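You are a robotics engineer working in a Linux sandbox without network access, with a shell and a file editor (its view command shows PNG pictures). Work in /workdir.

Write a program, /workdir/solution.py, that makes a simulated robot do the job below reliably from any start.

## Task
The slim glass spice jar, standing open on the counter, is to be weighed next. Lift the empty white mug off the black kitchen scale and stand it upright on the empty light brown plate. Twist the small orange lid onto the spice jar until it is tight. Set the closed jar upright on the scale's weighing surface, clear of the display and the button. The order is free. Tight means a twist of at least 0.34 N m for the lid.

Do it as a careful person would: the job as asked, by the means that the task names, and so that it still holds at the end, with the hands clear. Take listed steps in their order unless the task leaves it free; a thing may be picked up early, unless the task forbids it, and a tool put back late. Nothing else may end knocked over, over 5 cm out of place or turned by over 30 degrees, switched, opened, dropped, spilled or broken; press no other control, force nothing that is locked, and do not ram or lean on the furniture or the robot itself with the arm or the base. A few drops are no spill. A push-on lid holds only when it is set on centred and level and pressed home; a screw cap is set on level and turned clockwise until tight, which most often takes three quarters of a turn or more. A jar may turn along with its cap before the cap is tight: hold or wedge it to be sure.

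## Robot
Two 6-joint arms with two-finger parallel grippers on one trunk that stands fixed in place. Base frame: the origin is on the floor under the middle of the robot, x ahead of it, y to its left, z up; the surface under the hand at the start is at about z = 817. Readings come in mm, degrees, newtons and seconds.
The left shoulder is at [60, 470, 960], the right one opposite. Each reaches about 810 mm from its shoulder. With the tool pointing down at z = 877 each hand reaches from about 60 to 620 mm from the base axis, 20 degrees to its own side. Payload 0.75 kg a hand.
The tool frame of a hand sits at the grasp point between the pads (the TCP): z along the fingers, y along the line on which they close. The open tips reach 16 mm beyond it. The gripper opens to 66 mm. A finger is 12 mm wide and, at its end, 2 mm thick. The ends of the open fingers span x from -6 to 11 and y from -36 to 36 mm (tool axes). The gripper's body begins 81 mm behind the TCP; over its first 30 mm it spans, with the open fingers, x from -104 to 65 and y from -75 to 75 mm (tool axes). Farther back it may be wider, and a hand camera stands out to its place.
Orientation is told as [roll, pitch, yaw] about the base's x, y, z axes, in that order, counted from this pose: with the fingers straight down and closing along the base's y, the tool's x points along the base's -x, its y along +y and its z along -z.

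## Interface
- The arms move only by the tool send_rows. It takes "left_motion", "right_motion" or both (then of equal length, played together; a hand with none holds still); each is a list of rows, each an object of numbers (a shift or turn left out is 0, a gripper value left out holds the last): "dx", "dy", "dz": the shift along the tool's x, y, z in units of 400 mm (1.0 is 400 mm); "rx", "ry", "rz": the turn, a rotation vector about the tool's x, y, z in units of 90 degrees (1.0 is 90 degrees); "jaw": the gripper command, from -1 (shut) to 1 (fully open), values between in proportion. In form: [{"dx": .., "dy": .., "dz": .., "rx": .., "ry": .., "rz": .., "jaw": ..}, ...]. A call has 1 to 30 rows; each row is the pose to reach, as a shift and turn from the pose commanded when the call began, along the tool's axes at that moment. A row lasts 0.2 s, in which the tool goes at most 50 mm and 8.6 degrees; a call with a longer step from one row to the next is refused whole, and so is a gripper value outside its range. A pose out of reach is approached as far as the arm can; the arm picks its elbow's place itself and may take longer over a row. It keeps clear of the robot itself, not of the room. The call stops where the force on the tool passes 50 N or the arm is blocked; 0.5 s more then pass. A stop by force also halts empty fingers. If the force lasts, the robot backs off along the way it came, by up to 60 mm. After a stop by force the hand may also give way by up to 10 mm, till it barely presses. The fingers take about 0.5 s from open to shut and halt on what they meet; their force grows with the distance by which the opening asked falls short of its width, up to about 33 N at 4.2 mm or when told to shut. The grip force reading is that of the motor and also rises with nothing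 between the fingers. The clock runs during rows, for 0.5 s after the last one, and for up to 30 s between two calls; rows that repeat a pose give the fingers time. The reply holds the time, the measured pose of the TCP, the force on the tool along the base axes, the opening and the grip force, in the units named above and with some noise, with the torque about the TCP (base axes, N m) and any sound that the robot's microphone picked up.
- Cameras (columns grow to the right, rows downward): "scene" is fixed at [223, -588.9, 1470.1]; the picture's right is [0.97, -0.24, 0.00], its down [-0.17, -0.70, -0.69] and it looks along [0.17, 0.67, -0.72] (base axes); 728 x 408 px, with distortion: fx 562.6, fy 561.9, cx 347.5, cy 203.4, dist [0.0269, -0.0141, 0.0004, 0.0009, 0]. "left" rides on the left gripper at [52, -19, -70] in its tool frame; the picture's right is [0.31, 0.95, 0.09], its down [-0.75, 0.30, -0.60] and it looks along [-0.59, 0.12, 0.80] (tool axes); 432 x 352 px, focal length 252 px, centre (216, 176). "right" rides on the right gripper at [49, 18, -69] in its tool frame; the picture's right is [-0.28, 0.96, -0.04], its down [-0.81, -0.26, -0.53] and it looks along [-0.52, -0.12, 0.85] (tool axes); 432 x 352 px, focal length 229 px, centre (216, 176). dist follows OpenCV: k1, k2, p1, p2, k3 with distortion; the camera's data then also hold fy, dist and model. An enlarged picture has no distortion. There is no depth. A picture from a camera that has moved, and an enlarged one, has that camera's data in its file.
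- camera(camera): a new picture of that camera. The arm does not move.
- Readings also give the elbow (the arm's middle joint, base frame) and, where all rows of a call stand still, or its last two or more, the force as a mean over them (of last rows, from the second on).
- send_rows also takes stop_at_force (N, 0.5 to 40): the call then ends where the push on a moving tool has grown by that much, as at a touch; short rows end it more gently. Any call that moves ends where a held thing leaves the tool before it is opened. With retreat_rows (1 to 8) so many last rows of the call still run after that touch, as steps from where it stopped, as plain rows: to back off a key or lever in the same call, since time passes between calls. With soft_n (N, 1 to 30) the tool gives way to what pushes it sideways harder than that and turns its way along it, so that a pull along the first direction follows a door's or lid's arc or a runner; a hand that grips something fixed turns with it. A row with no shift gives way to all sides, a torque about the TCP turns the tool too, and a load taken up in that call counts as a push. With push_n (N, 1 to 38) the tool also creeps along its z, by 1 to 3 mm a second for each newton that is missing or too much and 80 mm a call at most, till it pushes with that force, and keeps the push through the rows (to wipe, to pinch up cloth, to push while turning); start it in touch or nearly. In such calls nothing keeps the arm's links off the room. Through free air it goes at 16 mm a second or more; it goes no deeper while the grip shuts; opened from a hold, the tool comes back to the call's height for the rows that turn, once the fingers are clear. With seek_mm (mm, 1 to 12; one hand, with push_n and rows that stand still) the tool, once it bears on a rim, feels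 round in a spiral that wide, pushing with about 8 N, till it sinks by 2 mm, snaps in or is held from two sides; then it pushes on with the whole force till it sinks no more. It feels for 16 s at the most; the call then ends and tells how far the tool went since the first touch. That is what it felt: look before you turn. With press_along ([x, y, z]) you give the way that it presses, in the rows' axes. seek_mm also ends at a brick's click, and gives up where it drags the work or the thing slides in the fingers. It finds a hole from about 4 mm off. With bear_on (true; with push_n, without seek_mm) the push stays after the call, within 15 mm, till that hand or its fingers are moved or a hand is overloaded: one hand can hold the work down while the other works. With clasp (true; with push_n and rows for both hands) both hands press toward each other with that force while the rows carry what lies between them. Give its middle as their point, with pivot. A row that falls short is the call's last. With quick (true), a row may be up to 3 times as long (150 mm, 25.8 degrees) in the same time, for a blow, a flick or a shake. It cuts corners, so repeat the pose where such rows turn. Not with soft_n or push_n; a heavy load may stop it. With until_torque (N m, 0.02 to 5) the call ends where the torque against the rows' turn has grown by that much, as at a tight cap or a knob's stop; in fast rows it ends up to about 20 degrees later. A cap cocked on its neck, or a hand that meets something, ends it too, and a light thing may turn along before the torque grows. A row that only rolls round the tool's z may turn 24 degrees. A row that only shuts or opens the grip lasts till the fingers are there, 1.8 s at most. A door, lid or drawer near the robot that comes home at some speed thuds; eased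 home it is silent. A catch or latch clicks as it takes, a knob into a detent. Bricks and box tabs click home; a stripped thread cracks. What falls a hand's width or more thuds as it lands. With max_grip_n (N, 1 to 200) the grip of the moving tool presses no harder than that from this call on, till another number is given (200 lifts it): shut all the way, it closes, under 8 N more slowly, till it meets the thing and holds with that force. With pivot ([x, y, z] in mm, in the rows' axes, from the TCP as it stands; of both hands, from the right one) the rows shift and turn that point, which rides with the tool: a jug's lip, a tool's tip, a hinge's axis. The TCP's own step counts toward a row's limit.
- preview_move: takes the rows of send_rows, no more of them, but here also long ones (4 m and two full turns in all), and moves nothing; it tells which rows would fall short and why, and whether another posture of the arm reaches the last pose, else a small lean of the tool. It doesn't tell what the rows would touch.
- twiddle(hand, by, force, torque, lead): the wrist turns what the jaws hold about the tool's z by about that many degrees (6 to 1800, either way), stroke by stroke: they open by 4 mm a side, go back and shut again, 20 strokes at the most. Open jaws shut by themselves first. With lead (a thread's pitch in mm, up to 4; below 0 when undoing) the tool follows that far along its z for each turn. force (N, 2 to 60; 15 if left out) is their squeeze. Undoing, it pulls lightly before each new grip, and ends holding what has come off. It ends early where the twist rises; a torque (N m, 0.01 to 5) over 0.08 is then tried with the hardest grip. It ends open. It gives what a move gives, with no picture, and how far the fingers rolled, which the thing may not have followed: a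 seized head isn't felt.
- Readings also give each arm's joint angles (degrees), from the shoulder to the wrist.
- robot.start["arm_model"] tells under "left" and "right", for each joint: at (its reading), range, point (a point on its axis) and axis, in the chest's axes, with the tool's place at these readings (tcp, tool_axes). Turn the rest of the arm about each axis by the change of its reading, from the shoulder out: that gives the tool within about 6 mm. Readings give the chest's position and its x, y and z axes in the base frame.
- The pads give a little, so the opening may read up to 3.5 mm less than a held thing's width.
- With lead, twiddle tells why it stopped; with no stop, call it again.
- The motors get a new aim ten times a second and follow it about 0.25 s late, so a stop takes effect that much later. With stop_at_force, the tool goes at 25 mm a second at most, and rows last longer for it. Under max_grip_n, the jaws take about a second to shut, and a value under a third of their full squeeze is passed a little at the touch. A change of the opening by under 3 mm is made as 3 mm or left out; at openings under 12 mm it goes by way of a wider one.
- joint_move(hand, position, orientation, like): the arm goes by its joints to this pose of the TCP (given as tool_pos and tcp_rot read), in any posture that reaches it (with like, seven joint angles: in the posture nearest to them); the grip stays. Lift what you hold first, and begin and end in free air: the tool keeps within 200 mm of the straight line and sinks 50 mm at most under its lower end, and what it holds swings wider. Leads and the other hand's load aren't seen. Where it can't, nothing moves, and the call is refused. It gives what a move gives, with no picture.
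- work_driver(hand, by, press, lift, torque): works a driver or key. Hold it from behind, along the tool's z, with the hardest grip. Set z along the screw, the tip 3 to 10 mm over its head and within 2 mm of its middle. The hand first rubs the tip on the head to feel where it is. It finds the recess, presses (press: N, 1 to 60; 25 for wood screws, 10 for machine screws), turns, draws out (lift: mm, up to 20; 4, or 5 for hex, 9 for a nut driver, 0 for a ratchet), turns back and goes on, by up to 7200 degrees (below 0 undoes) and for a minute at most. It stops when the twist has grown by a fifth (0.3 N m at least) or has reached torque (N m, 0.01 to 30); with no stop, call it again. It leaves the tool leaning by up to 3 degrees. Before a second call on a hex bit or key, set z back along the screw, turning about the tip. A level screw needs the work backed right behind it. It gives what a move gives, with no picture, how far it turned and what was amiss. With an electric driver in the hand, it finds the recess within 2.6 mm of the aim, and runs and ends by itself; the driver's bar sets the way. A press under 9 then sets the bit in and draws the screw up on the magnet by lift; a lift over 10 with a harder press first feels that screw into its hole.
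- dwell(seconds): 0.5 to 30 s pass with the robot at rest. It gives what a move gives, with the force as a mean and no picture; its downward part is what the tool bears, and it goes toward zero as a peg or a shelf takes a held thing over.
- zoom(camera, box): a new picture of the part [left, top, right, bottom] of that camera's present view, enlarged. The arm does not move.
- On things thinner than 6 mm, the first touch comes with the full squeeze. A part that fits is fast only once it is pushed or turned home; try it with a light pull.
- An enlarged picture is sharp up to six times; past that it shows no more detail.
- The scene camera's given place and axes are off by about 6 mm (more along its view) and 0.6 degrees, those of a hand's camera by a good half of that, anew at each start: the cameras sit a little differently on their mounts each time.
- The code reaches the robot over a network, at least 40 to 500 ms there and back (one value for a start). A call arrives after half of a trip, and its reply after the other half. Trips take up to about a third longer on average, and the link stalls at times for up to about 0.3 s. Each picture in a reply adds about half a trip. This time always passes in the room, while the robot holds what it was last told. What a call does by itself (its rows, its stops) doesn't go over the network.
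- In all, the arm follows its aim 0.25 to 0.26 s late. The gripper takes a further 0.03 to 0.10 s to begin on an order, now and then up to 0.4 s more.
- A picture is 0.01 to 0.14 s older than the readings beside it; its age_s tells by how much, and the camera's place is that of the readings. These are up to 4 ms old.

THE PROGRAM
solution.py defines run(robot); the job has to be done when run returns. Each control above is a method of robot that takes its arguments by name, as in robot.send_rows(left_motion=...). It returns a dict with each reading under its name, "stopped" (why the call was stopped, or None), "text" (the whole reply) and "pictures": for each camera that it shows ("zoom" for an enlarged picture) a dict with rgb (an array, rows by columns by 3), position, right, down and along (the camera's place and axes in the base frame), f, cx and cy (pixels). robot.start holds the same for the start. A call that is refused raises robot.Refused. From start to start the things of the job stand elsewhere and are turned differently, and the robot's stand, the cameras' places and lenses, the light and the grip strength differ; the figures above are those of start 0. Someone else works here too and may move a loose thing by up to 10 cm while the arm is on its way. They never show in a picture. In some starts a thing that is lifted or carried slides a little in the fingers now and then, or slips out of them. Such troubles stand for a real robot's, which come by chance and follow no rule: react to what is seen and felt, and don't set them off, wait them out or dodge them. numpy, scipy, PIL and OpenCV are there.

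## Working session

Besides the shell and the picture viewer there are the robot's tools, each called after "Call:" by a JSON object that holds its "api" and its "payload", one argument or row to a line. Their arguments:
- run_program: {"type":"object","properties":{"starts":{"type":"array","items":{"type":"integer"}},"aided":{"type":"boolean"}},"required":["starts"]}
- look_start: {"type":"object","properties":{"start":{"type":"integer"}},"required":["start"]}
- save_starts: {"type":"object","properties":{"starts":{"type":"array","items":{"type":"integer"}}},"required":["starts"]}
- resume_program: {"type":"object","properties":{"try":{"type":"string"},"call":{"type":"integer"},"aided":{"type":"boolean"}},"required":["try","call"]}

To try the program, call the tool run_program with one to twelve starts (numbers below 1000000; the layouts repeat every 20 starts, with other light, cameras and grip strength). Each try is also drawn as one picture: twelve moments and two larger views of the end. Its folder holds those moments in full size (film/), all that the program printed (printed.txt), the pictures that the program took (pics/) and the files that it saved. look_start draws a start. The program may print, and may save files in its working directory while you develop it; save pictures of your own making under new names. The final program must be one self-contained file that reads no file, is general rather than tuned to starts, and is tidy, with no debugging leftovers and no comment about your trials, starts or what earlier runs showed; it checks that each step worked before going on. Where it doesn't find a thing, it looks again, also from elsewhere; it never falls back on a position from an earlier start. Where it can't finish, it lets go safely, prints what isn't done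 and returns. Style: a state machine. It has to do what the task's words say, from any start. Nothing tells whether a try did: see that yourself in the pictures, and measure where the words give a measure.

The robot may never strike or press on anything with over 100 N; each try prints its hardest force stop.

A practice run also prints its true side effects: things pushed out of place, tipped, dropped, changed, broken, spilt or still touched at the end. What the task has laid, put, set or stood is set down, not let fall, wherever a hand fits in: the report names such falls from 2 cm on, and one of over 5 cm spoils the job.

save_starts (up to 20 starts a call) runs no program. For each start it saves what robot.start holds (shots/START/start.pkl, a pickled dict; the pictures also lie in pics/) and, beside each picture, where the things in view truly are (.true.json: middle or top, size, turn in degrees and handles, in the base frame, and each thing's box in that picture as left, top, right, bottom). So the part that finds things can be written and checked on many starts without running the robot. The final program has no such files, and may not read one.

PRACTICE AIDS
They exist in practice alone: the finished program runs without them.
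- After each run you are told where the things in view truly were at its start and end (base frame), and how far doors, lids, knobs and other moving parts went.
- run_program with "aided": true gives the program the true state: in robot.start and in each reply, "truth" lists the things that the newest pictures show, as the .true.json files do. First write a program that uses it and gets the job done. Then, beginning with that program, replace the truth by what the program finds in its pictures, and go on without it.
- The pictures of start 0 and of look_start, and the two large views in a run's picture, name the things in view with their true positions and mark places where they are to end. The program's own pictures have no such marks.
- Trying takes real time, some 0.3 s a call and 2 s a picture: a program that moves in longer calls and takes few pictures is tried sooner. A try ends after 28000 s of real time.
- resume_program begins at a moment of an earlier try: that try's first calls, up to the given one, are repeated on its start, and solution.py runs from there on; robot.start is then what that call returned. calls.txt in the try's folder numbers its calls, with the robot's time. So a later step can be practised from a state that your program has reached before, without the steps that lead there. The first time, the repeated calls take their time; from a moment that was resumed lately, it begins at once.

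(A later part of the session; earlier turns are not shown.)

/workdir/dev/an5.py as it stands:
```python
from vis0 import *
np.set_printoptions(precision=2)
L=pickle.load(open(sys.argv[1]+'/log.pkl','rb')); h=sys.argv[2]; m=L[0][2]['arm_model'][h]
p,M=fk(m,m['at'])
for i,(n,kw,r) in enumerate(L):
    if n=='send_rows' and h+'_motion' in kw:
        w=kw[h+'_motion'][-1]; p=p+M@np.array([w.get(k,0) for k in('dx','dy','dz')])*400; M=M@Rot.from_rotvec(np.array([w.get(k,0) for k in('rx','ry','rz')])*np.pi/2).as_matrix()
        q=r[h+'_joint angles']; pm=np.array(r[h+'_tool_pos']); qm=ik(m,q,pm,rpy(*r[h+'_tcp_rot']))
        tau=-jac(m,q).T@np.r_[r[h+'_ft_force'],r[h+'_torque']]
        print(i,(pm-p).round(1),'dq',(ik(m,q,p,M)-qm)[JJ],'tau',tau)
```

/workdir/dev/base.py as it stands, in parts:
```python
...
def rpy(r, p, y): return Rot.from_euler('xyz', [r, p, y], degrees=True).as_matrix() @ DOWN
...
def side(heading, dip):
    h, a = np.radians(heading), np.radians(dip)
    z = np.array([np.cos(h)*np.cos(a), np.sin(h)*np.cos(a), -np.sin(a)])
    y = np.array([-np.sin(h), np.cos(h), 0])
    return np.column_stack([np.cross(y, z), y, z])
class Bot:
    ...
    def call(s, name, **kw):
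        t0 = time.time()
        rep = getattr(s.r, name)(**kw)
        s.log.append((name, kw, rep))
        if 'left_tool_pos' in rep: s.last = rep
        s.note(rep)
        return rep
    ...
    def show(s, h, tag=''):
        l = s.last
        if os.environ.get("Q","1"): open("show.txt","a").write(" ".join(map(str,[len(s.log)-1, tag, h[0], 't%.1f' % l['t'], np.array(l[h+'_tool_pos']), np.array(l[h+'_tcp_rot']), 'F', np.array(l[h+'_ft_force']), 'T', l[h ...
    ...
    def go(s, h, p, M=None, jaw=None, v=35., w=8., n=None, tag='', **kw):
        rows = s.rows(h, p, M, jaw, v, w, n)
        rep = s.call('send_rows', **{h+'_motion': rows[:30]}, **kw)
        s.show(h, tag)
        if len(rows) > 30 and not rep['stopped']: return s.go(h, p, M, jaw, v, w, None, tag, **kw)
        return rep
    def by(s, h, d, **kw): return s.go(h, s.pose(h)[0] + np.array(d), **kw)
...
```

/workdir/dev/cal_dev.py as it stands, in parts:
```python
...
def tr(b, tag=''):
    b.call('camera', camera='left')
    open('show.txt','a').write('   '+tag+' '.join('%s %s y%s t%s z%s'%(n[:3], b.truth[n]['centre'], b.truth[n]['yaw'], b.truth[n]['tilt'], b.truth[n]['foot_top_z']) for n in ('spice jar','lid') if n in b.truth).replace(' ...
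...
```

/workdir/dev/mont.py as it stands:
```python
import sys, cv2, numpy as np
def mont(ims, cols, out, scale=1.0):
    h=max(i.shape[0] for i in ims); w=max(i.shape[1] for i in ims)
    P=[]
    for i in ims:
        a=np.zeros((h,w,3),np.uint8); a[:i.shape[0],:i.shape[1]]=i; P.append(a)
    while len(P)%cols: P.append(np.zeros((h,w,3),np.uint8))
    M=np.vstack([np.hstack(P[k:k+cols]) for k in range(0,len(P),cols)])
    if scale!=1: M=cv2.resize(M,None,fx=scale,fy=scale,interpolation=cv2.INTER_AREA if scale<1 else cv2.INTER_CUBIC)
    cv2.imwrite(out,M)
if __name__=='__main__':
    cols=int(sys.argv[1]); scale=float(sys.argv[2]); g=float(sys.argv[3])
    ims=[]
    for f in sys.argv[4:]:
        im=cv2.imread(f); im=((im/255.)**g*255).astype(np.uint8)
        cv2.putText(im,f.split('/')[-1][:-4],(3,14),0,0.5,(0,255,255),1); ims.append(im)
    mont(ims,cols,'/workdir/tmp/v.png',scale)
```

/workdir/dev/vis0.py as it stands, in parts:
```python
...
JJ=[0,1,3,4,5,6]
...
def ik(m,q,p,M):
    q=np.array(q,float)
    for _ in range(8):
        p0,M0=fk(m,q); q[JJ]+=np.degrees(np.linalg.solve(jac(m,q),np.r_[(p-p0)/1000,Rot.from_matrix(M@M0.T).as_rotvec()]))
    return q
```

```bash
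cd /workdir && cat $(ls -d runs/* | tail -1)/show.txt | cut -c1-300 | tr -s ' '
```

```text
 spi [331, -174, 877] y-164 t0 z[827, 927] lid [331, -174, 945] y116 t1 z[936, 954]
3 r t34.1 [ 327.3 -172.8 943.3] [3.1 0.7 5.5] F [1.2 0.1 5.6] T [-0.23, 0.25, 0.0] w 37.7 20.3 
 >> 
 spi [331, -174, 877] y-164 t0 z[827, 927] lid [331, -173, 931] y116 t2 z[921, 941]
5 r t35.8 [ 327.9 -173. 936.6] [3.1 0.4 5.5] F [ 1. 0.3 16.7] T [-0.55, 0.27, 0.04] w 37.4 19.9 
 >> 
 spi [331, -173, 877] y-165 t0 z[827, 927] lid [331, -173, 925] y116 t0 z[916, 934]
7 r t55.0 [ 328.5 -172.2 946.6] [3.1 1.5 4.4] F [-1.8 -2.7 -2.6] T [0.27, -0.22, -0.02] w 65.5 0.1 the force on the tool changed by as much as was asked; the commanded pose is now the measured one
7 l t55.0 [ 334.7 -169.8 890. ] [ 12.3 -73. -51.9] F [ 3. -3.3 -1.1] T [0.0, 0.02, -0.04] w 41.4 32.0 the force on the tool changed by as much as was asked; the commanded pose is now the measured one
 >> stopped: the force on the tool changed by as much as was asked; the commanded pose is now the measured one | fingers rolled: 37.0 | strokes: 1
 spi [331, -173, 877] y-166 t1 z[827, 928] lid [331, -174, 924] y79 t1 z[915, 934]
9 r t63.0 [ 329. -173.2 946. ] [ -1.4 2.9 -85.6] F [3.2 4.9 0.6] T [-0.2, 0.25, 0.04] w 58.1 0.1 
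9 l t63.0 [ 335.4 -169.5 890. ] [ 12.5 -72.9 -51.9] F [ 0.2 1.2 -0.2] T [0.0, -0.1, -0.04] w 41.4 32.0 
 >> fingers rolled: 90.0 | strokes: 2
 spi [332, -173, 877] y-166 t0 z[827, 928] lid [332, -173, 923] y-10 t0 z[914, 933]
11 r t84.9 [ 328.9 -172.9 944. ] [ 0.6 3. -54.9] F [6.8 6.6 1. ] T [0.17, -0.07, -0.03] w 57.7 0.1 
11 l t84.9 [ 335.4 -169.4 890. ] [ 12.4 -72.9 -51.8] F [0.3 1.4 0.4] T [-0.03, 0.07, -0.06] w 41.4 32.2 
 >> fingers rolled: 90.0 | strokes: 2
 spi [332, -173, 877] y-166 t0 z[827, 927] lid [332, -173, 922] y-99 t0 z[913, 932]
13 r t116.7 [ 330.3 -171.8 946.6] [ 0.6 2.7 -57.4] F [-2.5 -3.1 -0.3] T [0.15, -0.18, -0.07] w 57.7 0.0 the twist at the wrist rose to the torque asked for
13 l t116.7 [ 337.9 -168.2 889.7] [ 13.1 -72.8 -52.3] F [-0.9 5.4 1. ] T [0.03, -0.08, -0.05] w 38.9 31.1 the twist at the wrist rose to the torque asked for
 >> fingers rolled: 72.0 | strokes: 3 | stopped: the twist at the wrist rose to the torque asked for
 spi [328, -167, 877] y167 t0 z[827, 927] lid [329, -166, 922] y178 t0 z[913, 931]
15 r t138.7 [ 328.1 -182.9 940.7] [ -5.2 2.2 -124.9] F [-2.8 -2.3 4.3] T [0.04, -0.04, 0.06] w 0.0 2.9 the grip shut on nothing
15 l t138.7 [ 352.9 -160.2 890. ] [ 8. -72.9 -45.1] F [4.5 4.2 1. ] T [-0.23, 0.22, 0.19] w 38.1 28.3 the grip shut on nothing
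 >> fingers rolled: 50.0 | strokes: 1 | stopped: the grip shut on nothing
 spi [342, -158, 878] y163 t3 z[826, 929] lid [344, -157, 922] y178 t3 z[912, 932]
17 r t140.9 [ 328.1 -182.9 940.7] [ -5.2 2.2 -124.9] F [-2.9 -2.6 4.1] T [0.03, -0.02, 0.03] w 0.0 2.3 the jaws are shut, and hold nothing
17 l t140.9 [ 352.9 -160.2 890. ] [ 8. -72.9 -45.1] F [3.9 4.3 0.1] T [-0.22, 0.21, 0.16] w 38.1 28.2 the jaws are shut, and hold nothing
 >> fingers rolled: 0.0 | strokes: 0 | stopped: the jaws are shut, and hold nothing
 spi [342, -158, 878] y163 t3 z[826, 929] lid [344, -157, 922] y178 t3 z[912, 932]
19 r t143.2 [ 328.1 -182.9 940.7] [ -5.2 2.2 -124.9] F [-2.9 -1.4 4.3] T [0.0, -0.04, 0.06] w 0.0 1.9 the jaws are shut, and hold nothing
19 l t143.2 [ 352.9 -160.2 890. ] [ 8. -72.9 -45.1] F [4.9 4.5 1.1] T [-0.24, 0.17, 0.17] w 38.1 28.2 the jaws are shut, and hold nothing
 >> fingers rolled: 0.0 | strokes: 0 | stopped: the jaws are shut, and hold nothing
 spi [342, -158, 878] y163 t3 z[826, 929] lid [344, -157, 922] y178 t3 z[912, 932]
```

```bash
cd /workdir && cat > dev/e5.py <<'EOF'
def roll(b, deg, step=10, jaw=None, **kw):
    n = int(np.ceil(abs(deg)/step)) or 1
    rows = [dict(rz=deg*(i+1)/n/90) for i in range(n)]
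    if jaw is not None:
        for r in rows: r['jaw'] = jaw
    r = b.call('send_rows', right_motion=rows, **kw)
    return r
def main(b):
    b.call('camera', camera='scene')
    r = b.by('right', [0,0,-25], n=8, stop_at_force=8)
    r = b.go('right', None, n=5, push_n=4)
    for k in range(3):
        roll(b, 80, push_n=4, until_torque=0.15); b.show('right'); tr(b)
        roll(b, 0, jaw=0.6); b.show('right')
        roll(b, -80, 20); b.show('right')
        roll(b, 0, jaw=-1, max_grip_n=200); b.show('right')
    tr(b)
    for k in range(24):
        roll(b, 3); l=b.last
        tr(b, 'yaw %.1f Tz %.2f F%s w%.1f | L Tz %.2f F%s w%.1f'%(l['right_tcp_rot'][2], l['right_torque'][2], np.round(l['right_ft_force']), l['right_grip_width'], l['left_torque'][2], np.round(l['left_ft_force']), l['left_grip_width']))
    for k in range(5):
        roll(b, -2); l=b.last
        tr(b, 'yaw %.1f Tz %.2f F%s w%.1f | L Tz %.2f F%s w%.1f'%(l['right_tcp_rot'][2], l['right_torque'][2], np.round(l['right_ft_force']), l['right_grip_width'], l['left_torque'][2], np.round(l['left_ft_force']), l['left_grip_width']))
EOF
cat dev/base.py dev/cal_dev.py dev/e5.py > solution.py
```

```text
(no output)
```

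Call:
{"api": "resume_program", "payload": {
  "try": "runs/005_start3",
  "call": 41,
  "aided": true
}}

```text
start 3: the program ran to its end; ended at 84 s after 77 calls; force stops 0; side effects: spice jar tipped; spice jar is still touched; picture: runs/007_start3/film.png
truly, at the start (base frame, mm): enamel mug middle [442.0, -50.0, 885.0], turned 75.0 degrees; plate top [533.0, 205.0, 836.0], turned -117.0 degrees; spice jar middle [330.0, -174.0, 877.0], turned -164.0 degrees; lid middle [433.0, -245.0, 836.0], turned 125.0 degrees; kitchen scale middle [421.0, -60.0, 836.0], turned -105.0 degrees; kitchen scale tare button middle [323.0, -91.0, 846.0], slid to -0.0 (shut 0.0, open 2.0); enamel mug middle [601.0, -295.0, 867.0], turned 146.0 degrees; plate middle [533.0, 205.0, 839.0], turned -117.0 degrees; enamel mug middle [597.0, -420.0, 867.0], turned -144.0 degrees; teaspoon middle [587.0, -174.0, 834.0], turned 45.0 degrees; toaster browning dial middle [696.0, -172.0, 865.0], turned to 100.0 degrees (shut 0.0, open 250.0); dish brush middle [306.0, -671.0, 847.0], turned 75.0 degrees; toaster cancel button middle [704.0, -112.0, 865.0], slid to -0.0 (shut 0.0, open 2.0); kettle switch middle [794.0, -292.0, 865.0], turned to 0.0 degrees (shut 0.0, open 14.0)
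truly, at the end (base frame, mm): enamel mug middle [442.0, -50.0, 885.0], turned 75.0 degrees; plate top [533.0, 205.0, 836.0], turned -117.0 degrees; spice jar middle [330.0, -172.0, 877.0], turned -157.0 degrees; kitchen scale pan top [438.0, -65.0, 845.0], turned -105.0 degrees; lid middle [361.0, -197.0, 902.0], turned 83.0 degrees; kitchen scale tare button middle [323.0, -91.0, 846.0], slid to -0.0 (shut 0.0, open 2.0); kitchen scale middle [421.0, -60.0, 836.0], turned -105.0 degrees; teaspoon middle [587.0, -174.0, 834.0], turned 45.0 degrees; utensil drawer middle [510.0, -220.0, 643.0], slid to 0.0 (shut 0.0, open 380.0); enamel mug middle [601.0, -295.0, 867.0], turned 146.0 degrees; toaster browning dial middle [696.0, -172.0, 865.0], turned to 100.0 degrees (shut 0.0, open 250.0); enamel mug middle [597.0, -420.0, 867.0], turned -144.0 degrees; toaster cancel button middle [704.0, -112.0, 865.0], slid to -0.0 (shut 0.0, open 2.0); plate middle [533.0, 205.0, 839.0], turned -117.0 degrees
truly, parts that move: kitchen scale tare button slides from 0 (shut) to 2 (open) mm: -0 at the start, -0 to -0 on the way, -0 at the end; toaster browning dial turns from 0 (shut) to 250 (open) degrees: 100 at the start, 100 to 100 on the way, 100 at the end; toaster cancel button slides from 0 (shut) to 2 (open) mm: -0 at the start, -0 to -0 on the way, -0 at the end; kettle switch turns from 0 (shut) to 14 (open) degrees: 0 at the start, 0 to 0 on the way, 0 at the end; utensil drawer slides from 0 (shut) to 380 (open) mm: 0 at the start, 0 to 0 on the way, 0 at the end
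```

```bash
cd /workdir && cat $(ls -d runs/* | tail -1)/show.txt | cut -c1-300 | tr -s ' ' | sed 's/ z\[[0-9, ]*\]//g'
```

```text
2 r t34.0 [ 327.7 -172.9 948.4] [3. 0.7 5.6] F [-0.3 -0.1 -1.2] T [0.12, -0.28, 0.0] w 37.4 20.3 stopped in row 8 (right hand): the force on the tool changed by as much as was asked; the commanded pose now lies on the row's line, as far along as the tool got
3 r t35.6 [ 327.5 -172.9 944.5] [3.1 0.6 5.5] F [ 1. -1.2 5.6] T [-0.21, 0.27, 0.05] w 37.4 20.1 
4 r t38.2 [ 328. -172.6 936.4] [ 0.2 3.2 -73.9] F [3.5 0.8 6. ] T [-0.24, 0.07, 0.01] w 37.7 20.4 
 spi [332, -173, 877] y-165 t1 lid [331, -173, 924] y37 t1
6 r t39.4 [ 327.1 -172.3 936. ] [ 0. 3.1 -74. ] F [-3. -3.9 1.9] T [0.23, -0.23, 0.0] w 52.5 0.0 
7 r t40.8 [ 326.8 -172.2 935.7] [3.1 0.6 5. ] F [-4.3 -4. 0.9] T [0.24, -0.17, -0.03] w 52.5 0.0 
8 r t42.8 [ 327.1 -172.6 935.7] [3. 0.6 5.6] F [ 1. -0.1 5.2] T [-0.21, 0.21, 0.1] w 37.4 33.3 
9 r t44.4 [ 328.4 -173.4 935.3] [ 2.3 2.3 -27.7] F [-0.8 -1.8 -0.1] T [0.24, 0.08, -0.08] w 37.4 33.6 stopped in row 6 (right hand): the torque grew by the amount asked; the commanded pose is now the measured one
 spi [330, -173, 877] y-166 t0 lid [330, -173, 924] y3 t0
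11 r t45.6 [ 328.4 -173.4 935.3] [ 2.3 2.2 -27.2] F [-1.8 -1.6 -0.4] T [0.18, -0.15, -0.01] w 53.3 0.0 
12 r t47.0 [ 331. -173.2 936.4] [ 2.7 -2.2 50.3] F [3.8 0.4 2.7] T [0.27, 0.84, -0.29] w 53.6 1.7 
13 r t48.2 [ 333.6 -170.5 943.3] [ 2.1 -3.5 52.7] F [8.2 6.6 5.6] T [-0.05, -0.18, 0.05] w 0.0 25.4 
14 r t50.9 [ 331.6 -169.9 940.9] [ 3.8 1.5 -26.5] F [8.1 8.6 9.2] T [-0.27, 0.24, 0.09] w 0.0 26.4 
 spi [317, -179, 879] y-172 t24 lid [330, -193, 922] y95 t24
16 r t52.3 [ 329.3 -171.1 938.3] [ 3.4 1.8 -26.9] F [1.9 2.3 3.9] T [0.17, -0.16, -0.04] w 52.9 0.1 
17 r t53.7 [ 332. -172.8 939.1] [ 2.3 -3. 50.5] F [4.3 0.6 5.7] T [0.3, 0.63, -0.4] w 52.9 0.0 
18 r t54.7 [ 332. -172.8 939.1] [ 2.3 -3. 50.7] F [7. 5. 5.9] T [-0.24, 0.7, -0.35] w 0.0 25.5 
 spi [314, -179, 877] y-159 t58 lid [344, -207, 902] y81 t58
 yaw 49.3 Tz -0.08 F[ 5. -1. 7.] w0.0 | L Tz -0.34 F[-5. 1. -2.] w41.1spi [315, -179, 877] y-159 t58 lid [345, -206, 902] y81 t58
 yaw 46.3 Tz 0.07 F[ 7. -0. 8.] w0.0 | L Tz -0.37 F[-4. 2. -4.] w41.1spi [317, -178, 876] y-158 t59 lid [347, -204, 901] y81 t59
 yaw 44.1 Tz 0.18 F[ 6. -3. 6.] w0.0 | L Tz -0.45 F[-4. 2. -2.] w41.1spi [318, -177, 876] y-158 t58 lid [349, -203, 901] y82 t58
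 yaw 41.5 Tz 0.36 F[10. -3. 8.] w0.0 | L Tz -0.65 F[-4. 2. -2.] w41.1spi [320, -176, 876] y-158 t59 lid [352, -202, 901] y82 t59
 yaw 38.8 Tz 0.45 F[ 6. -8. 6.] w0.0 | L Tz -0.73 F[-4. 1. -3.] w41.1spi [322, -175, 876] y-158 t59 lid [354, -200, 901] y82 t59
 yaw 36.1 Tz 0.49 F[ 6. -9. 5.] w0.0 | L Tz -0.71 F[-2. 5. -2.] w41.1spi [325, -173, 876] y-157 t59 lid [357, -199, 901] y82 t59
 yaw 32.8 Tz 0.48 F[ 8. -5. 8.] w0.0 | L Tz -0.80 F[-3. 4. -4.] w41.1spi [326, -173, 876] y-157 t58 lid [358, -198, 901] y82 t59
 yaw 30.2 Tz 0.54 F[ 5. -13. 3.] w0.0 | L Tz -0.90 F[-2. 6. -2.] w41.1spi [329, -172, 876] y-157 t58 lid [361, -196, 901] y83 t58
 yaw 26.8 Tz 0.53 F[ 8. -8. 6.] w0.0 | L Tz -0.76 F[-2. 6. -2.] w41.1spi [331, -171, 876] y-157 t59 lid [363, -195, 901] y83 t59
 yaw 23.5 Tz 0.36 F[ 4. -12. 2.] w0.0 | L Tz -0.59 F[-2. 4. -2.] w41.1spi [331, -171, 876] y-157 t58 lid [363, -195, 901] y83 t58
 yaw 20.2 Tz 0.27 F[ 3. -12. 3.] w0.0 | L Tz -0.56 F[-2. 4. -3.] w41.1spi [331, -171, 876] y-157 t58 lid [363, -196, 901] y83 t58
 yaw 16.4 Tz 0.04 F[ 2. -8. 4.] w0.0 | L Tz 0.05 F[-2. 2. -2.] w41.1spi [330, -171, 876] y-157 t58 lid [361, -197, 901] y83 t58
 yaw 14.1 Tz 0.07 F[-3. -4. 3.] w0.0 | L Tz 0.31 F[-1. -0. -1.] w41.1spi [330, -172, 877] y-157 t58 lid [361, -197, 902] y83 t58
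 yaw 10.9 Tz -0.05 F[-3. -4. 1.] w0.0 | L Tz 0.32 F[-1. 0. -0.] w41.1spi [330, -172, 877] y-157 t58 lid [361, -197, 902] y83 t58
 yaw 7.8 Tz -0.01 F[-2. -4. 1.] w0.0 | L Tz 0.30 F[-1. 0. -1.] w41.1spi [330, -172, 877] y-157 t58 lid [361, -197, 902] y83 t58
 yaw 5.1 Tz -0.01 F[-4. -4. 0.] w0.0 | L Tz 0.36 F[-2. -0. -1.] w41.1spi [330, -172, 877] y-157 t58 lid [361, -197, 902] y83 t58
 yaw 2.1 Tz 0.06 F[-2. -1. 3.] w0.0 | L Tz 0.31 F[-1. 0. -2.] w41.1spi [330, -172, 877] y-157 t58 lid [361, -197, 902] y83 t58
 yaw -0.8 Tz 0.03 F[-0. -2. 2.] w0.0 | L Tz 0.29 F[-2. -0. -1.] w41.1spi [330, -172, 877] y-157 t58 lid [361, -197, 902] y83 t58
 yaw -3.9 Tz 0.03 F[-2. -3. 3.] w0.0 | L Tz 0.28 F[-1. -0. -1.] w41.1spi [330, -172, 877] y-157 t58 lid [361, -197, 902] y83 t58
 yaw -7.1 Tz -0.02 F[-2. -2. 4.] w0.0 | L Tz 0.31 F[-2. 0. -1.] w41.1spi [330, -172, 877] y-157 t58 lid [361, -197, 902] y83 t58
 yaw -9.9 Tz -0.04 F[-2. -2. 3.] w0.0 | L Tz 0.33 F[-1. 0. -1.] w41.1spi [330, -172, 877] y-157 t58 lid [361, -197, 902] y83 t58
 yaw -13.1 Tz 0.03 F[-1. -2. 4.] w0.0 | L Tz 0.34 F[-1. 0. -2.] w41.1spi [330, -172, 877] y-157 t58 lid [361, -197, 902] y83 t58
 yaw -15.9 Tz 0.01 F[-2. -3. 3.] w0.0 | L Tz 0.31 F[-2. 1. -2.] w41.1spi [330, -172, 877] y-157 t58 lid [361, -197, 902] y83 t58
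 yaw -19.0 Tz 0.00 F[-7. -9. -1.] w0.0 | L Tz 0.27 F[-1. 1. -1.] w41.1spi [330, -172, 877] y-157 t58 lid [361, -197, 902] y83 t58
 yaw -17.2 Tz 0.02 F[0. 1. 4.] w0.0 | L Tz 0.32 F[-1. -0. -1.] w41.1spi [330, -172, 877] y-157 t58 lid [361, -197, 902] y83 t58
 yaw -15.2 Tz 0.01 F[2. 2. 4.] w0.0 | L Tz 0.30 F[-2. 2. -2.] w41.1spi [330, -172, 877] y-157 t58 lid [361, -197, 902] y83 t58
 yaw -13.3 Tz 0.00 F[1. 1. 4.] w0.0 | L Tz 0.33 F[-1. -0. -1.] w41.1spi [330, -172, 877] y-157 t58 lid [361, -197, 902] y83 t58
 yaw -11.3 Tz -0.03 F[-4. -3. 2.] w0.0 | L Tz 0.31 F[-2. 0. -1.] w41.1spi [330, -172, 877] y-157 t58 lid [361, -197, 902] y83 t58
 yaw -9.3 Tz 0.01 F[2. 1. 4.] w0.0 | L Tz 0.34 F[-1. 0. -2.] w41.1spi [330, -172, 877] y-157 t58 lid [361, -197, 902] y83 t58
```

```bash
cd /workdir
cat > dev/e5.py <<'EOF'
def roll(b, deg, step=10, jaw=None, **kw):
    n = int(np.ceil(abs(deg)/step)) or 1
    rows = [dict(rz=deg*(i+1)/n/90) for i in range(n)]
    if jaw is not None:
        for r in rows: r['jaw'] = jaw
    r = b.call('send_rows', right_motion=rows, **kw)
    return r
def st(b):
    l=b.last; b.call('camera', camera='left'); J,C=b.truth['spice jar'],b.truth['lid']
    open('show.txt','a').write(('%d yaw %.1f Tz %.2f F%s w%.1f | L %.2f F%s w%.1f | %s y%d t%d | z%d rel %d\n'%(len(b.log)-1,l['right_tcp_rot'][2], l['right_torque'][2], np.round(l['right_ft_force']).astype(int), l['right_grip_width'], l['left_torque'][2], np.round(l['left_ft_force']).astype(int), l['left_grip_width'],np.array(J['centre'][:2]).astype(int),J['yaw'],J['tilt'],C['centre'][2],(J['yaw']-C['yaw'])%360)))
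def main(b):
    b.call('camera', camera='scene')
    r = b.by('right', [0,0,-15], n=4)
    r = b.go('right', None, n=8, push_n=5)
    for k in range(3):
        roll(b, 80, push_n=4); st(b)
        roll(b, 0, jaw=0.5)
        roll(b, b.last['right_tcp_rot'][2]-2, 20)
        roll(b, 0, jaw=-1, max_grip_n=200); st(b)
    for k in range(22):
        roll(b, 3); st(b)
    for k in range(4):
        roll(b, -2); st(b)
EOF
cat dev/base.py dev/cal_dev.py dev/e5.py > solution.py
```

```text
(no output)
```

Call:
{"api": "resume_program", "payload": {
  "try": "runs/005_start3",
  "call": 41,
  "aided": true
}}

```text
start 3: the program ran to its end; ended at 82 s after 73 calls; force stops 0; side effects: spice jar is still touched; spice jar/cap is still touched; picture: runs/008_start3/film.png
truly, at the start (base frame, mm): enamel mug middle [442.0, -50.0, 885.0], turned 75.0 degrees; plate top [533.0, 205.0, 836.0], turned -117.0 degrees; spice jar middle [330.0, -174.0, 877.0], turned -164.0 degrees; lid middle [433.0, -245.0, 836.0], turned 125.0 degrees; kitchen scale middle [421.0, -60.0, 836.0], turned -105.0 degrees; kitchen scale tare button middle [323.0, -91.0, 846.0], slid to -0.0 (shut 0.0, open 2.0); enamel mug middle [601.0, -295.0, 867.0], turned 146.0 degrees; plate middle [533.0, 205.0, 839.0], turned -117.0 degrees; enamel mug middle [597.0, -420.0, 867.0], turned -144.0 degrees; teaspoon middle [587.0, -174.0, 834.0], turned 45.0 degrees; toaster browning dial middle [696.0, -172.0, 865.0], turned to 100.0 degrees (shut 0.0, open 250.0); dish brush middle [306.0, -671.0, 847.0], turned 75.0 degrees; toaster cancel button middle [704.0, -112.0, 865.0], slid to -0.0 (shut 0.0, open 2.0); kettle switch middle [794.0, -292.0, 865.0], turned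 to 0.0 degrees (shut 0.0, open 14.0)
truly, at the end (base frame, mm): enamel mug middle [442.0, -50.0, 885.0], turned 75.0 degrees; plate top [533.0, 205.0, 836.0], turned -117.0 degrees; spice jar middle [325.0, -167.0, 877.0], turned 169.0 degrees; lid middle [325.0, -166.0, 922.0], turned -168.0 degrees; kitchen scale tare button middle [323.0, -91.0, 846.0], slid to -0.0 (shut 0.0, open 2.0); kitchen scale middle [421.0, -60.0, 836.0], turned -105.0 degrees; teaspoon middle [587.0, -174.0, 834.0], turned 45.0 degrees; enamel mug middle [601.0, -295.0, 867.0], turned 146.0 degrees; enamel mug middle [597.0, -420.0, 867.0], turned -144.0 degrees; toaster browning dial middle [696.0, -172.0, 865.0], turned to 100.0 degrees (shut 0.0, open 250.0); toaster cancel button middle [704.0, -112.0, 865.0], slid to -0.0 (shut 0.0, open 2.0); plate middle [533.0, 205.0, 839.0], turned -117.0 degrees
truly, parts that move: kitchen scale tare button slides from 0 (shut) to 2 (open) mm: -0 at the start, -0 to -0 on the way, -0 at the end; toaster browning dial turns from 0 (shut) to 250 (open) degrees: 100 at the start, 100 to 100 on the way, 100 at the end; toaster cancel button slides from 0 (shut) to 2 (open) mm: -0 at the start, -0 to -0 on the way, -0 at the end; kettle switch turns from 0 (shut) to 14 (open) degrees: 0 at the start, 0 to 0 on the way, 0 at the end; utensil drawer slides from 0 (shut) to 380 (open) mm: 0 at the start, 0 to 0 on the way, 0 at the end
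```

```bash
cd /workdir && cat $(ls -d runs/* | tail -1)/show.txt | cut -c1-140 | tr -s ' ' | sed 's/ z\[[0-9, ]*\]//g'
```

```text
2 r t33.1 [ 327.1 -173.2 950.2] [2.8 1. 5.6] F [4.3 3.5 4.9] T [-0.19, 0.28, 0.01] w 37.7 20.3 
3 r t35.3 [ 327.1 -173.1 936.8] [2.9 0.6 5.6] F [ 1.7 -0.6 10.1] T [-0.55, 0.4, 0.02] w 37.4 20.0 
5 yaw -74.0 Tz -0.02 F[-3 -6 7] w37.7 | L -0.25 F[-5 17 5] w41.1 | [ 331 -173] y-166 t1 | z924 rel 158
9 yaw 2.0 Tz -0.01 F[ 2 -2 4] w37.7 | L 0.03 F[-5 16 5] w41.1 | [ 329 -173] y-169 t1 | z924 rel 142
11 yaw -77.7 Tz 0.06 F[ 4 -1 12] w37.7 | L -0.27 F[-5 18 4] w41.1 | [ 331 -172] y-169 t1 | z923 rel 222
15 yaw 1.7 Tz 0.02 F[-1 -2 3] w37.7 | L 0.05 F[-4 16 3] w41.1 | [ 329 -173] y-170 t1 | z923 rel 220
17 yaw -77.9 Tz 0.14 F[ 2 0 13] w37.7 | L -0.20 F[-3 16 6] w41.1 | [ 330 -172] y-170 t0 | z922 rel 299
21 yaw 1.3 Tz -0.01 F[ 5 -2 7] w35.9 | L 0.32 F[-7 13 4] w41.1 | [ 322 -176] y-171 t0 | z922 rel 299
23 yaw -0.3 Tz 0.23 F[6 0 9] w35.9 | L -0.12 F[-6 15 5] w41.1 | [ 322 -176] y-171 t0 | z922 rel 301
25 yaw -3.3 Tz 0.16 F[ 6 -2 9] w35.9 | L -0.20 F[-7 15 5] w41.1 | [ 322 -176] y-171 t0 | z922 rel 304
27 yaw -6.1 Tz 0.22 F[ 4 -6 6] w35.9 | L -0.32 F[-7 15 6] w41.1 | [ 322 -176] y-171 t0 | z922 rel 306
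29 yaw -8.6 Tz 0.34 F[ 4 -6 8] w35.9 | L -0.23 F[-7 15 5] w41.1 | [ 322 -176] y-172 t0 | z922 rel 307
31 yaw -11.7 Tz 0.26 F[ 5 -6 7] w35.9 | L -0.17 F[-7 15 5] w41.1 | [ 322 -175] y-173 t0 | z922 rel 309
33 yaw -14.7 Tz 0.37 F[ 5 -6 7] w35.1 | L -0.23 F[-7 15 4] w41.1 | [ 322 -175] y-173 t0 | z922 rel 313
35 yaw -17.6 Tz 0.40 F[ 5 -5 8] w35.1 | L -0.30 F[-7 16 4] w41.1 | [ 322 -175] y-174 t0 | z922 rel 316
37 yaw -21.2 Tz 0.21 F[ 1 -10 6] w35.1 | L -0.34 F[-7 17 6] w41.1 | [ 322 -175] y-175 t0 | z922 rel 318
39 yaw -24.1 Tz 0.31 F[ 8 -3 13] w35.1 | L -0.29 F[-7 16 5] w40.7 | [ 322 -174] y-175 t0 | z922 rel 321
41 yaw -27.2 Tz 0.27 F[ 5 -7 11] w35.1 | L -0.48 F[-7 16 5] w40.7 | [ 322 -174] y-175 t0 | z922 rel 324
43 yaw -30.1 Tz 0.24 F[ 6 -8 10] w35.1 | L -0.50 F[-7 16 6] w40.7 | [ 323 -174] y-175 t0 | z922 rel 327
45 yaw -33.2 Tz 0.23 F[ 5 -9 11] w35.1 | L -0.49 F[-7 17 6] w40.7 | [ 323 -174] y-174 t0 | z922 rel 331
47 yaw -36.3 Tz 0.27 F[ 0 -13 7] w35.1 | L -0.52 F[-7 16 5] w41.1 | [ 323 -174] y-175 t1 | z922 rel 333
49 yaw -38.8 Tz 0.40 F[ 8 -5 15] w35.1 | L -0.46 F[-6 17 5] w41.1 | [ 323 -173] y-175 t1 | z922 rel 336
51 yaw -41.9 Tz 0.37 F[ 8 -6 14] w35.1 | L -0.51 F[-6 16 4] w41.1 | [ 323 -173] y-176 t1 | z922 rel 337
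53 yaw -44.9 Tz 0.34 F[ 5 -9 11] w35.1 | L -0.56 F[-6 16 4] w41.1 | [ 324 -172] y-177 t1 | z922 rel 339
55 yaw -47.7 Tz 0.37 F[ 5 -9 12] w35.1 | L -0.53 F[-6 17 4] w40.7 | [ 325 -171] y-179 t1 | z922 rel 340
57 yaw -51.7 Tz 0.26 F[ 7 -6 14] w35.1 | L 0.03 F[-6 17 4] w39.2 | [ 325 -169] y176 t1 | z922 rel 339
59 yaw -53.8 Tz 0.38 F[ 3 -8 10] w35.1 | L -0.07 F[-6 18 5] w39.2 | [ 325 -169] y175 t1 | z922 rel 340
61 yaw -56.8 Tz 0.42 F[ 0 -10 8] w35.1 | L -0.13 F[-6 17 4] w39.2 | [ 325 -168] y173 t0 | z922 rel 341
63 yaw -59.9 Tz 0.45 F[ -1 -11 8] w35.1 | L -0.08 F[-6 16 4] w38.9 | [ 325 -167] y170 t0 | z922 rel 341
65 yaw -62.4 Tz 0.47 F[ -1 -12 10] w35.1 | L -0.07 F[-4 16 4] w38.9 | [ 325 -167] y169 t0 | z922 rel 343
67 yaw -62.5 Tz 0.13 F[ 1 -9 12] w35.1 | L -0.03 F[-6 17 4] w38.9 | [ 325 -167] y169 t0 | z922 rel 343
69 yaw -61.0 Tz -0.06 F[-1 -9 11] w35.1 | L 0.21 F[-6 16 5] w38.9 | [ 325 -167] y169 t0 | z922 rel 341
71 yaw -59.1 Tz -0.09 F[ 4 -6 11] w34.8 | L 0.15 F[-5 16 4] w38.9 | [ 325 -167] y169 t0 | z922 rel 339
73 yaw -57.3 Tz -0.10 F[ 2 -8 11] w34.8 | L 0.25 F[-6 15 4] w38.9 | [ 325 -167] y169 t0 | z922 rel 337
```

```bash
cd /workdir/dev && cat > an6.py <<'EOF'
from vis0 import *
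L=pickle.load(open('../runs/008_start3/log.pkl','rb'))
for i in [3,4,6,7,8,10,12,13,14,16,18,19,20,22,40,54,56,64,72]:
    r=L[i][2]; print(i,*[np.array(r[k]) for k in('right_tool_pos','right_tcp_rot','left_tool_pos')],r['right_grip_width'],r['right_grasp_force'],r['left_grasp_force'])
ims=[L[i][2]['pictures']['left']['rgb'][:,:,::-1] for i in (15,17,21,55,57,65)]
mont([((i/255.)**.7*255).astype(np.uint8) for i in ims],3,'../tmp/v.png',1.1)
EOF
python3 an6.py
```

```text
3 [ 327.1 -173.1  936.8] [2.9 0.6 5.6] [ 334.4 -169.9  890.1] 37.4 20.0 32.6
4 [ 327.5 -172.6  935.8] [  0.4   3.1 -74. ] [ 334.7 -169.8  889.8] 37.7 20.4 32.1
6 [ 327.  -171.8  932.6] [ -0.1   3.3 -74.3] [ 334.6 -169.8  889.9] 49.6 0.1 31.8
7 [ 326.2 -171.4  931.7] [3.  0.9 1.3] [ 332.1 -171.   890.1] 49.6 0.0 31.8
8 [ 326.7 -172.4  931.5] [2.9 0.8 2. ] [ 332.8 -170.7  890. ] 37.7 32.9 31.2
10 [ 328.9 -174.3  930.3] [  0.    2.9 -77.7] [ 335.3 -169.6  889.5] 37.7 32.6 30.8
12 [ 327.4 -170.8  928.3] [ -0.1   3.3 -77.8] [ 335.1 -169.8  889.6] 50.0 0.1 30.6
13 [ 326.6 -171.3  926. ] [3.  0.9 1.3] [ 333.3 -170.6  890. ] 50.0 0.0 31.4
14 [ 327.3 -172.   926. ] [2.9 0.8 1.7] [ 333.8 -170.3  889.7] 37.7 32.8 30.7
16 [ 327.7 -172.9  924.6] [ -0.1   3.  -77.9] [ 334.9 -169.6  889.6] 37.7 33.0 30.9
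18 [ 327.2 -171.7  921.8] [ -0.1   3.3 -78.1] [ 334.8 -169.7  889.7] 50.0 0.0 31.6
19 [ 333.2 -173.7  922.3] [ 3.2 -0.1  0.2] [ 325.8 -173.6  889.4] 49.6 0.0 31.0
20 [ 332.3 -174.2  922.1] [3.  0.  1.3] [ 326.4 -173.4  889.4] 35.9 32.4 30.8
22 [ 332.4 -174.4  922. ] [ 3.   0.1 -0.3] [ 326.5 -173.3  889.3] 35.9 32.6 31.3
40 [ 333.5 -179.6  921.6] [  1.8   1.2 -27.2] [ 327.9 -172.9  889. ] 35.1 33.5 31.2
54 [ 333.4 -181.2  921.4] [  1.    1.6 -47.7] [ 331.5 -171.3  889.1] 35.1 33.4 29.6
56 [ 332.5 -180.1  921.5] [  0.9   1.9 -51.7] [ 332.9 -170.6  889.1] 35.1 32.6 32.3
64 [ 330.4 -179.2  921.3] [  0.4   2.1 -62.4] [ 335.6 -169.1  889.1] 35.1 32.5 31.2
72 [ 331.7 -178.5  921.6] [  0.9   2.1 -57.3] [ 335.6 -169.1  889.1] 34.8 33.8 30.9
```

View /workdir/tmp/v.png

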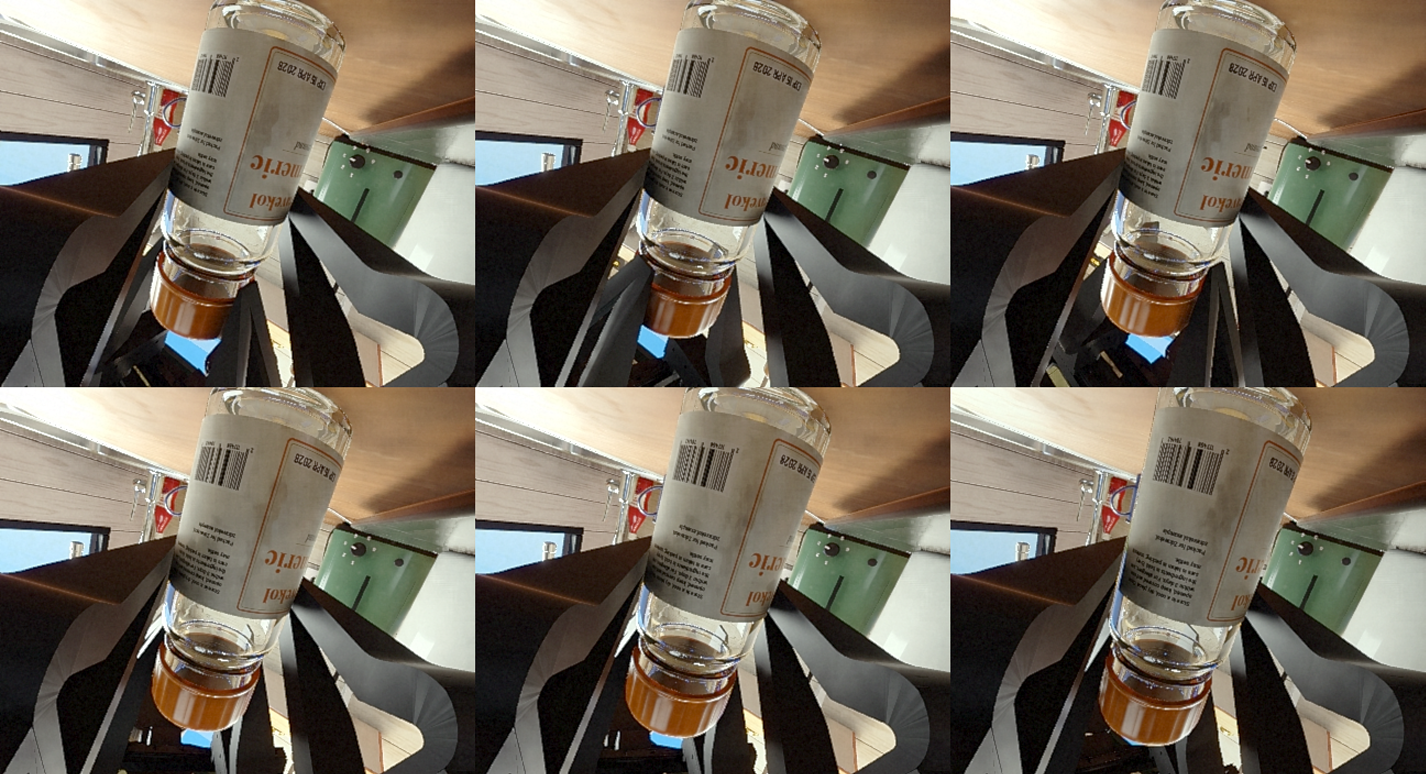

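```bash
cd /workdir/dev && cat > clear.py <<'EOF'
from vis0 import *
from scipy.spatial import ConvexHull, cKDTree
from itertools import product
def surf(V,step=1.5):
    V=np.array(V,float); H=ConvexHull(V); o=[]
    for t in H.simplices:
        a,b,c=V[t]; n=int(max(np.linalg.norm(b-a),np.linalg.norm(c-a))/step)+2
        u,v=np.meshgrid(np.linspace(0,1,n),np.linspace(0,1,n)); k=u+v<=1.0001
        o.append(a+u[k,None]*(b-a)+v[k,None]*(c-a))
    o=np.vstack(o); _,i=np.unique((o/step).round(),axis=0,return_index=True); return o[i]
def hand(w,cy):
    P={}
    f=[]
    for s in(1,-1):
        f.append(surf([(x,s*(w/2+t),z) for z,xs,ts in[(16,(-1,10),(0,2)),(-28,(-19,19),(2,22)),(-50,(-28,28),(3,26)),(-70,(-20,20),(3,26))] for x in xs for t in ts]))
    P['fing']=np.vstack(f)
    P['body']=np.vstack([surf(list(product((-22,22),(-75,75),(-72,-95))),2.5),surf(list(product((-40,30),(-25,25),(-85,-132))),2.5),
      surf([(x,y,z) for x,z in[(-113,-113),(-102,-92),(-64,-111),(-75,-133)] for y in(-22,22)],2.5),surf(list(product((-40,-70),(-10,10),(-112,-130))),2.5),
      surf([(x,y,z) for x,z in[(65,-80),(57,-67),(43,-75),(50,-90)] for y in(cy-10,cy+10)],2.5)])
    return P
Lh=hand(41,-14); Rh=hand(48,13); tr={k:cKDTree(v) for k,v in Rh.items()}
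for h,a,d in [(60,17,5),(55,15,0),(50,17,0),(50,20,0),(45,22,0),(55,15,-8),(50,18,-8),(60,12,-8),(40,25,0)]:
    S=side(0,a); W={k:(v-[0,0,d])@S.T+[0,0,h] for k,v in Lh.items()}
    print('h,a,d',h,a,d,'low %.0f'%W['body'][:,2].min())
    for base in(0,180):
        o=[]
        for y in(-45,-30,-15,0,15,30,45):
            M=rpy(0,0,base+y); Q={k:(v-[0,0,106])@M for k,v in W.items()}
            o.append('%2.0f/%2.0f'%(tr['fing'].query(Q['fing'],distance_upper_bound=40)[0].min(),min(tr[i].query(Q[j],distance_upper_bound=40)[0].min() for i,j in[('body','body'),('fing','body'),('body','fing')])))
        print('    ',base,*o)
EOF
python3 clear.py
```

```text
h,a,d 60 17 5 low 23
     0  8/ 7  7/15  8/ 1 12/ 0  8/ 1  7/ 0  8/ 6
     180  8/ 7  9/ 6 13/ 5 18/ 6 13/ 5  9/ 6  8/ 7
h,a,d 55 15 0 low 13
     0 11/ 7  9/16 11/ 5 15/ 3 11/ 1  9/ 1 11/ 6
     180 11/ 7 13/14 16/13 20/14 16/13 13/14 11/ 7
h,a,d 50 17 0 low 11
     0 13/ 5 12/13 14/ 3 18/ 1 14/ 1 12/ 1 13/ 3
     180 13/ 6 15/17 19/17 23/18 19/17 15/17 13/ 6
h,a,d 50 20 0 low 16
     0 11/ 1 10/10 12/ 1 16/ 0 12/ 0 10/ 0 11/ 0
     180 11/ 1 13/12 17/14 22/18 17/14 13/12 11/ 1
h,a,d 45 22 0 low 15
     0 13/ 0 12/ 8 14/ 0 18/ 1 14/ 0 12/ 0 13/ 0
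     180 13/ 0 16/ 8 20/13 25/16 20/13 16/ 8 13/ 0
h,a,d 55 15 -8 low 11
     0  8/ 3  7/11  8/ 1 12/ 0  8/ 0  7/ 0  8/ 1
     180  8/ 3 10/15 13/18 17/19 13/18 10/15  8/ 3
h,a,d 50 18 -8 low 10
     0 10/ 1  9/ 9 10/ 0 14/ 0 10/ 0  9/ 1 10/ 1
     180 10/ 1 12/ 9 16/15 20/19 16/15 12/ 9 10/ 1
h,a,d 60 12 -8 low 11
     0  6/ 6  6/15  6/ 4  9/ 1  6/ 0  6/ 1  6/ 5
     180  6/ 6  7/15 10/14 14/15 10/14  7/15  6/ 6
h,a,d 40 25 0 low 15
     0 14/ 0 12/ 2 15/ 0 20/ 1 15/ 1 12/ 0 14/ 0
     180 14/ 0 17/ 2 21/ 8 26/12 21/ 8 17/ 2 14/ 0
```

```bash
cd /workdir
cat > dev/e6.py <<'EOF'
def main(b):
    b.go('left', [300, 250, 1080], side(-45, 30))
    b.go('right', [400, -170, 1020], rpy(0,0,150))
    def seq(h):
        for d,n in [([0,0,-20],2),(None,0),([0,0,-5],1),([0,0,-5],1),([0,0,-20],10),([0,0,5],1),([0,0,5],1),([0,0,5],1),([0,0,5],1),(None,0),([0,0,30],2),(None,0),([20,0,0],2),([-20,0,0],2),([0,20,0],2),([0,-20,0],2),([0,0,-20],2),([0,0,20],2)]:
            if d is None: b.call('dwell', seconds=3)
            else: b.by(h, d, n=n)
    seq('right')
    b.go('right', [300, -350, 1020], rpy(0,0,50))
    seq('right')
    b.go('left', [340, -140, 1020], side(-25, 18))
    seq('left')
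EOF
cat dev/base.py dev/e6.py > solution.py
python3 - <<'EOF'
s=open('/workdir/dev/an5.py').read()
s=s.replace("    if n=='send_rows' and h+'_motion' in kw:\n        w=kw[h+'_motion'][-1];","    if (n=='send_rows' and h+'_motion' in kw) or (n=='dwell' and h+'_motion' in L[i-1][1]):\n        pp=p; w=kw[h+'_motion'][-1] if n!='dwell' else {};")
s=s.replace("print(i,(pm-p).round(1),'dq',(ik(m,q,p,M)-qm)[JJ],'tau',tau)","print((p-pp).round().astype(int),(pm-p).round(1),'dq',(ik(m,q,p,M)-qm)[JJ].round(1),'mv',(np.array(q)-qp)[JJ].round(1),'F',np.round(r[h+'_ft_force']).astype(int)); qp=q")
s=s.replace("for i,(n","qp=m['at']\nfor i,(n")
open('/workdir/dev/an5.py','w').write(s)
EOF
```

```text
(no output)
```

Call:
{"api": "run_program", "payload": {
  "starts": [7],
  "aided": true
}}

```text
start 7: the program ran to its end; ended at 92 s after 58 calls; force stops 0; side effects: none; picture: runs/009_start7/film.png
truly, at the start (base frame, mm): enamel mug middle [462.0, -6.0, 868.0], turned 83.0 degrees; plate top [432.0, 222.0, 819.0], turned -25.0 degrees; spice jar middle [361.0, -141.0, 860.0], turned 149.0 degrees; plate middle [432.0, 222.0, 822.0], turned -25.0 degrees; kitchen scale middle [443.0, -19.0, 819.0], turned -97.0 degrees; kitchen scale tare button middle [351.0, -63.0, 829.0], slid to -0.0 (shut 0.0, open 2.0); lid middle [461.0, -182.0, 819.0], turned 107.0 degrees; teaspoon middle [601.0, -98.0, 817.0], turned 101.0 degrees; enamel mug middle [644.0, -233.0, 850.0], turned 152.0 degrees
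truly, at the end (base frame, mm): enamel mug middle [462.0, -6.0, 868.0], turned 83.0 degrees; plate top [432.0, 222.0, 819.0], turned -25.0 degrees; spice jar middle [361.0, -141.0, 860.0], turned 149.0 degrees; kitchen scale pan top [460.0, -21.0, 828.0], turned -97.0 degrees; kitchen scale tare button middle [351.0, -63.0, 829.0], slid to -0.0 (shut 0.0, open 2.0); lid middle [461.0, -182.0, 819.0], turned 107.0 degrees; kitchen scale middle [443.0, -19.0, 819.0], turned -97.0 degrees; teaspoon middle [601.0, -98.0, 817.0], turned 101.0 degrees; enamel mug middle [644.0, -233.0, 850.0], turned 152.0 degrees; enamel mug middle [653.0, -358.0, 850.0], turned -138.0 degrees; toaster browning dial middle [728.0, -101.0, 848.0], turned to 100.0 degrees (shut 0.0, open 250.0); plate middle [432.0, 222.0, 822.0], turned -25.0 degrees; toaster cancel button middle [730.0, -41.0, 848.0], slid to -0.0 (shut 0.0, open 2.0); utensil drawer middle [547.0, -167.0, 626.0], slid to 0.0 (shut 0.0, open 380.0)
truly, parts that move: kitchen scale tare button slides from 0 (shut) to 2 (open) mm: -0 at the start, -0 to -0 on the way, -0 at the end; toaster browning dial turns from 0 (shut) to 250 (open) degrees: 100 at the start, 100 to 100 on the way, 100 at the end; toaster cancel button slides from 0 (shut) to 2 (open) mm: -0 at the start, -0 to -0 on the way, -0 at the end; utensil drawer slides from 0 (shut) to 380 (open) mm: 0 at the start, 0 to 0 on the way, 0 at the end; toaster lever slides from 0 (shut) to 76 (open) mm: -0 at the start, -0 to -0 on the way, -0 at the end
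```

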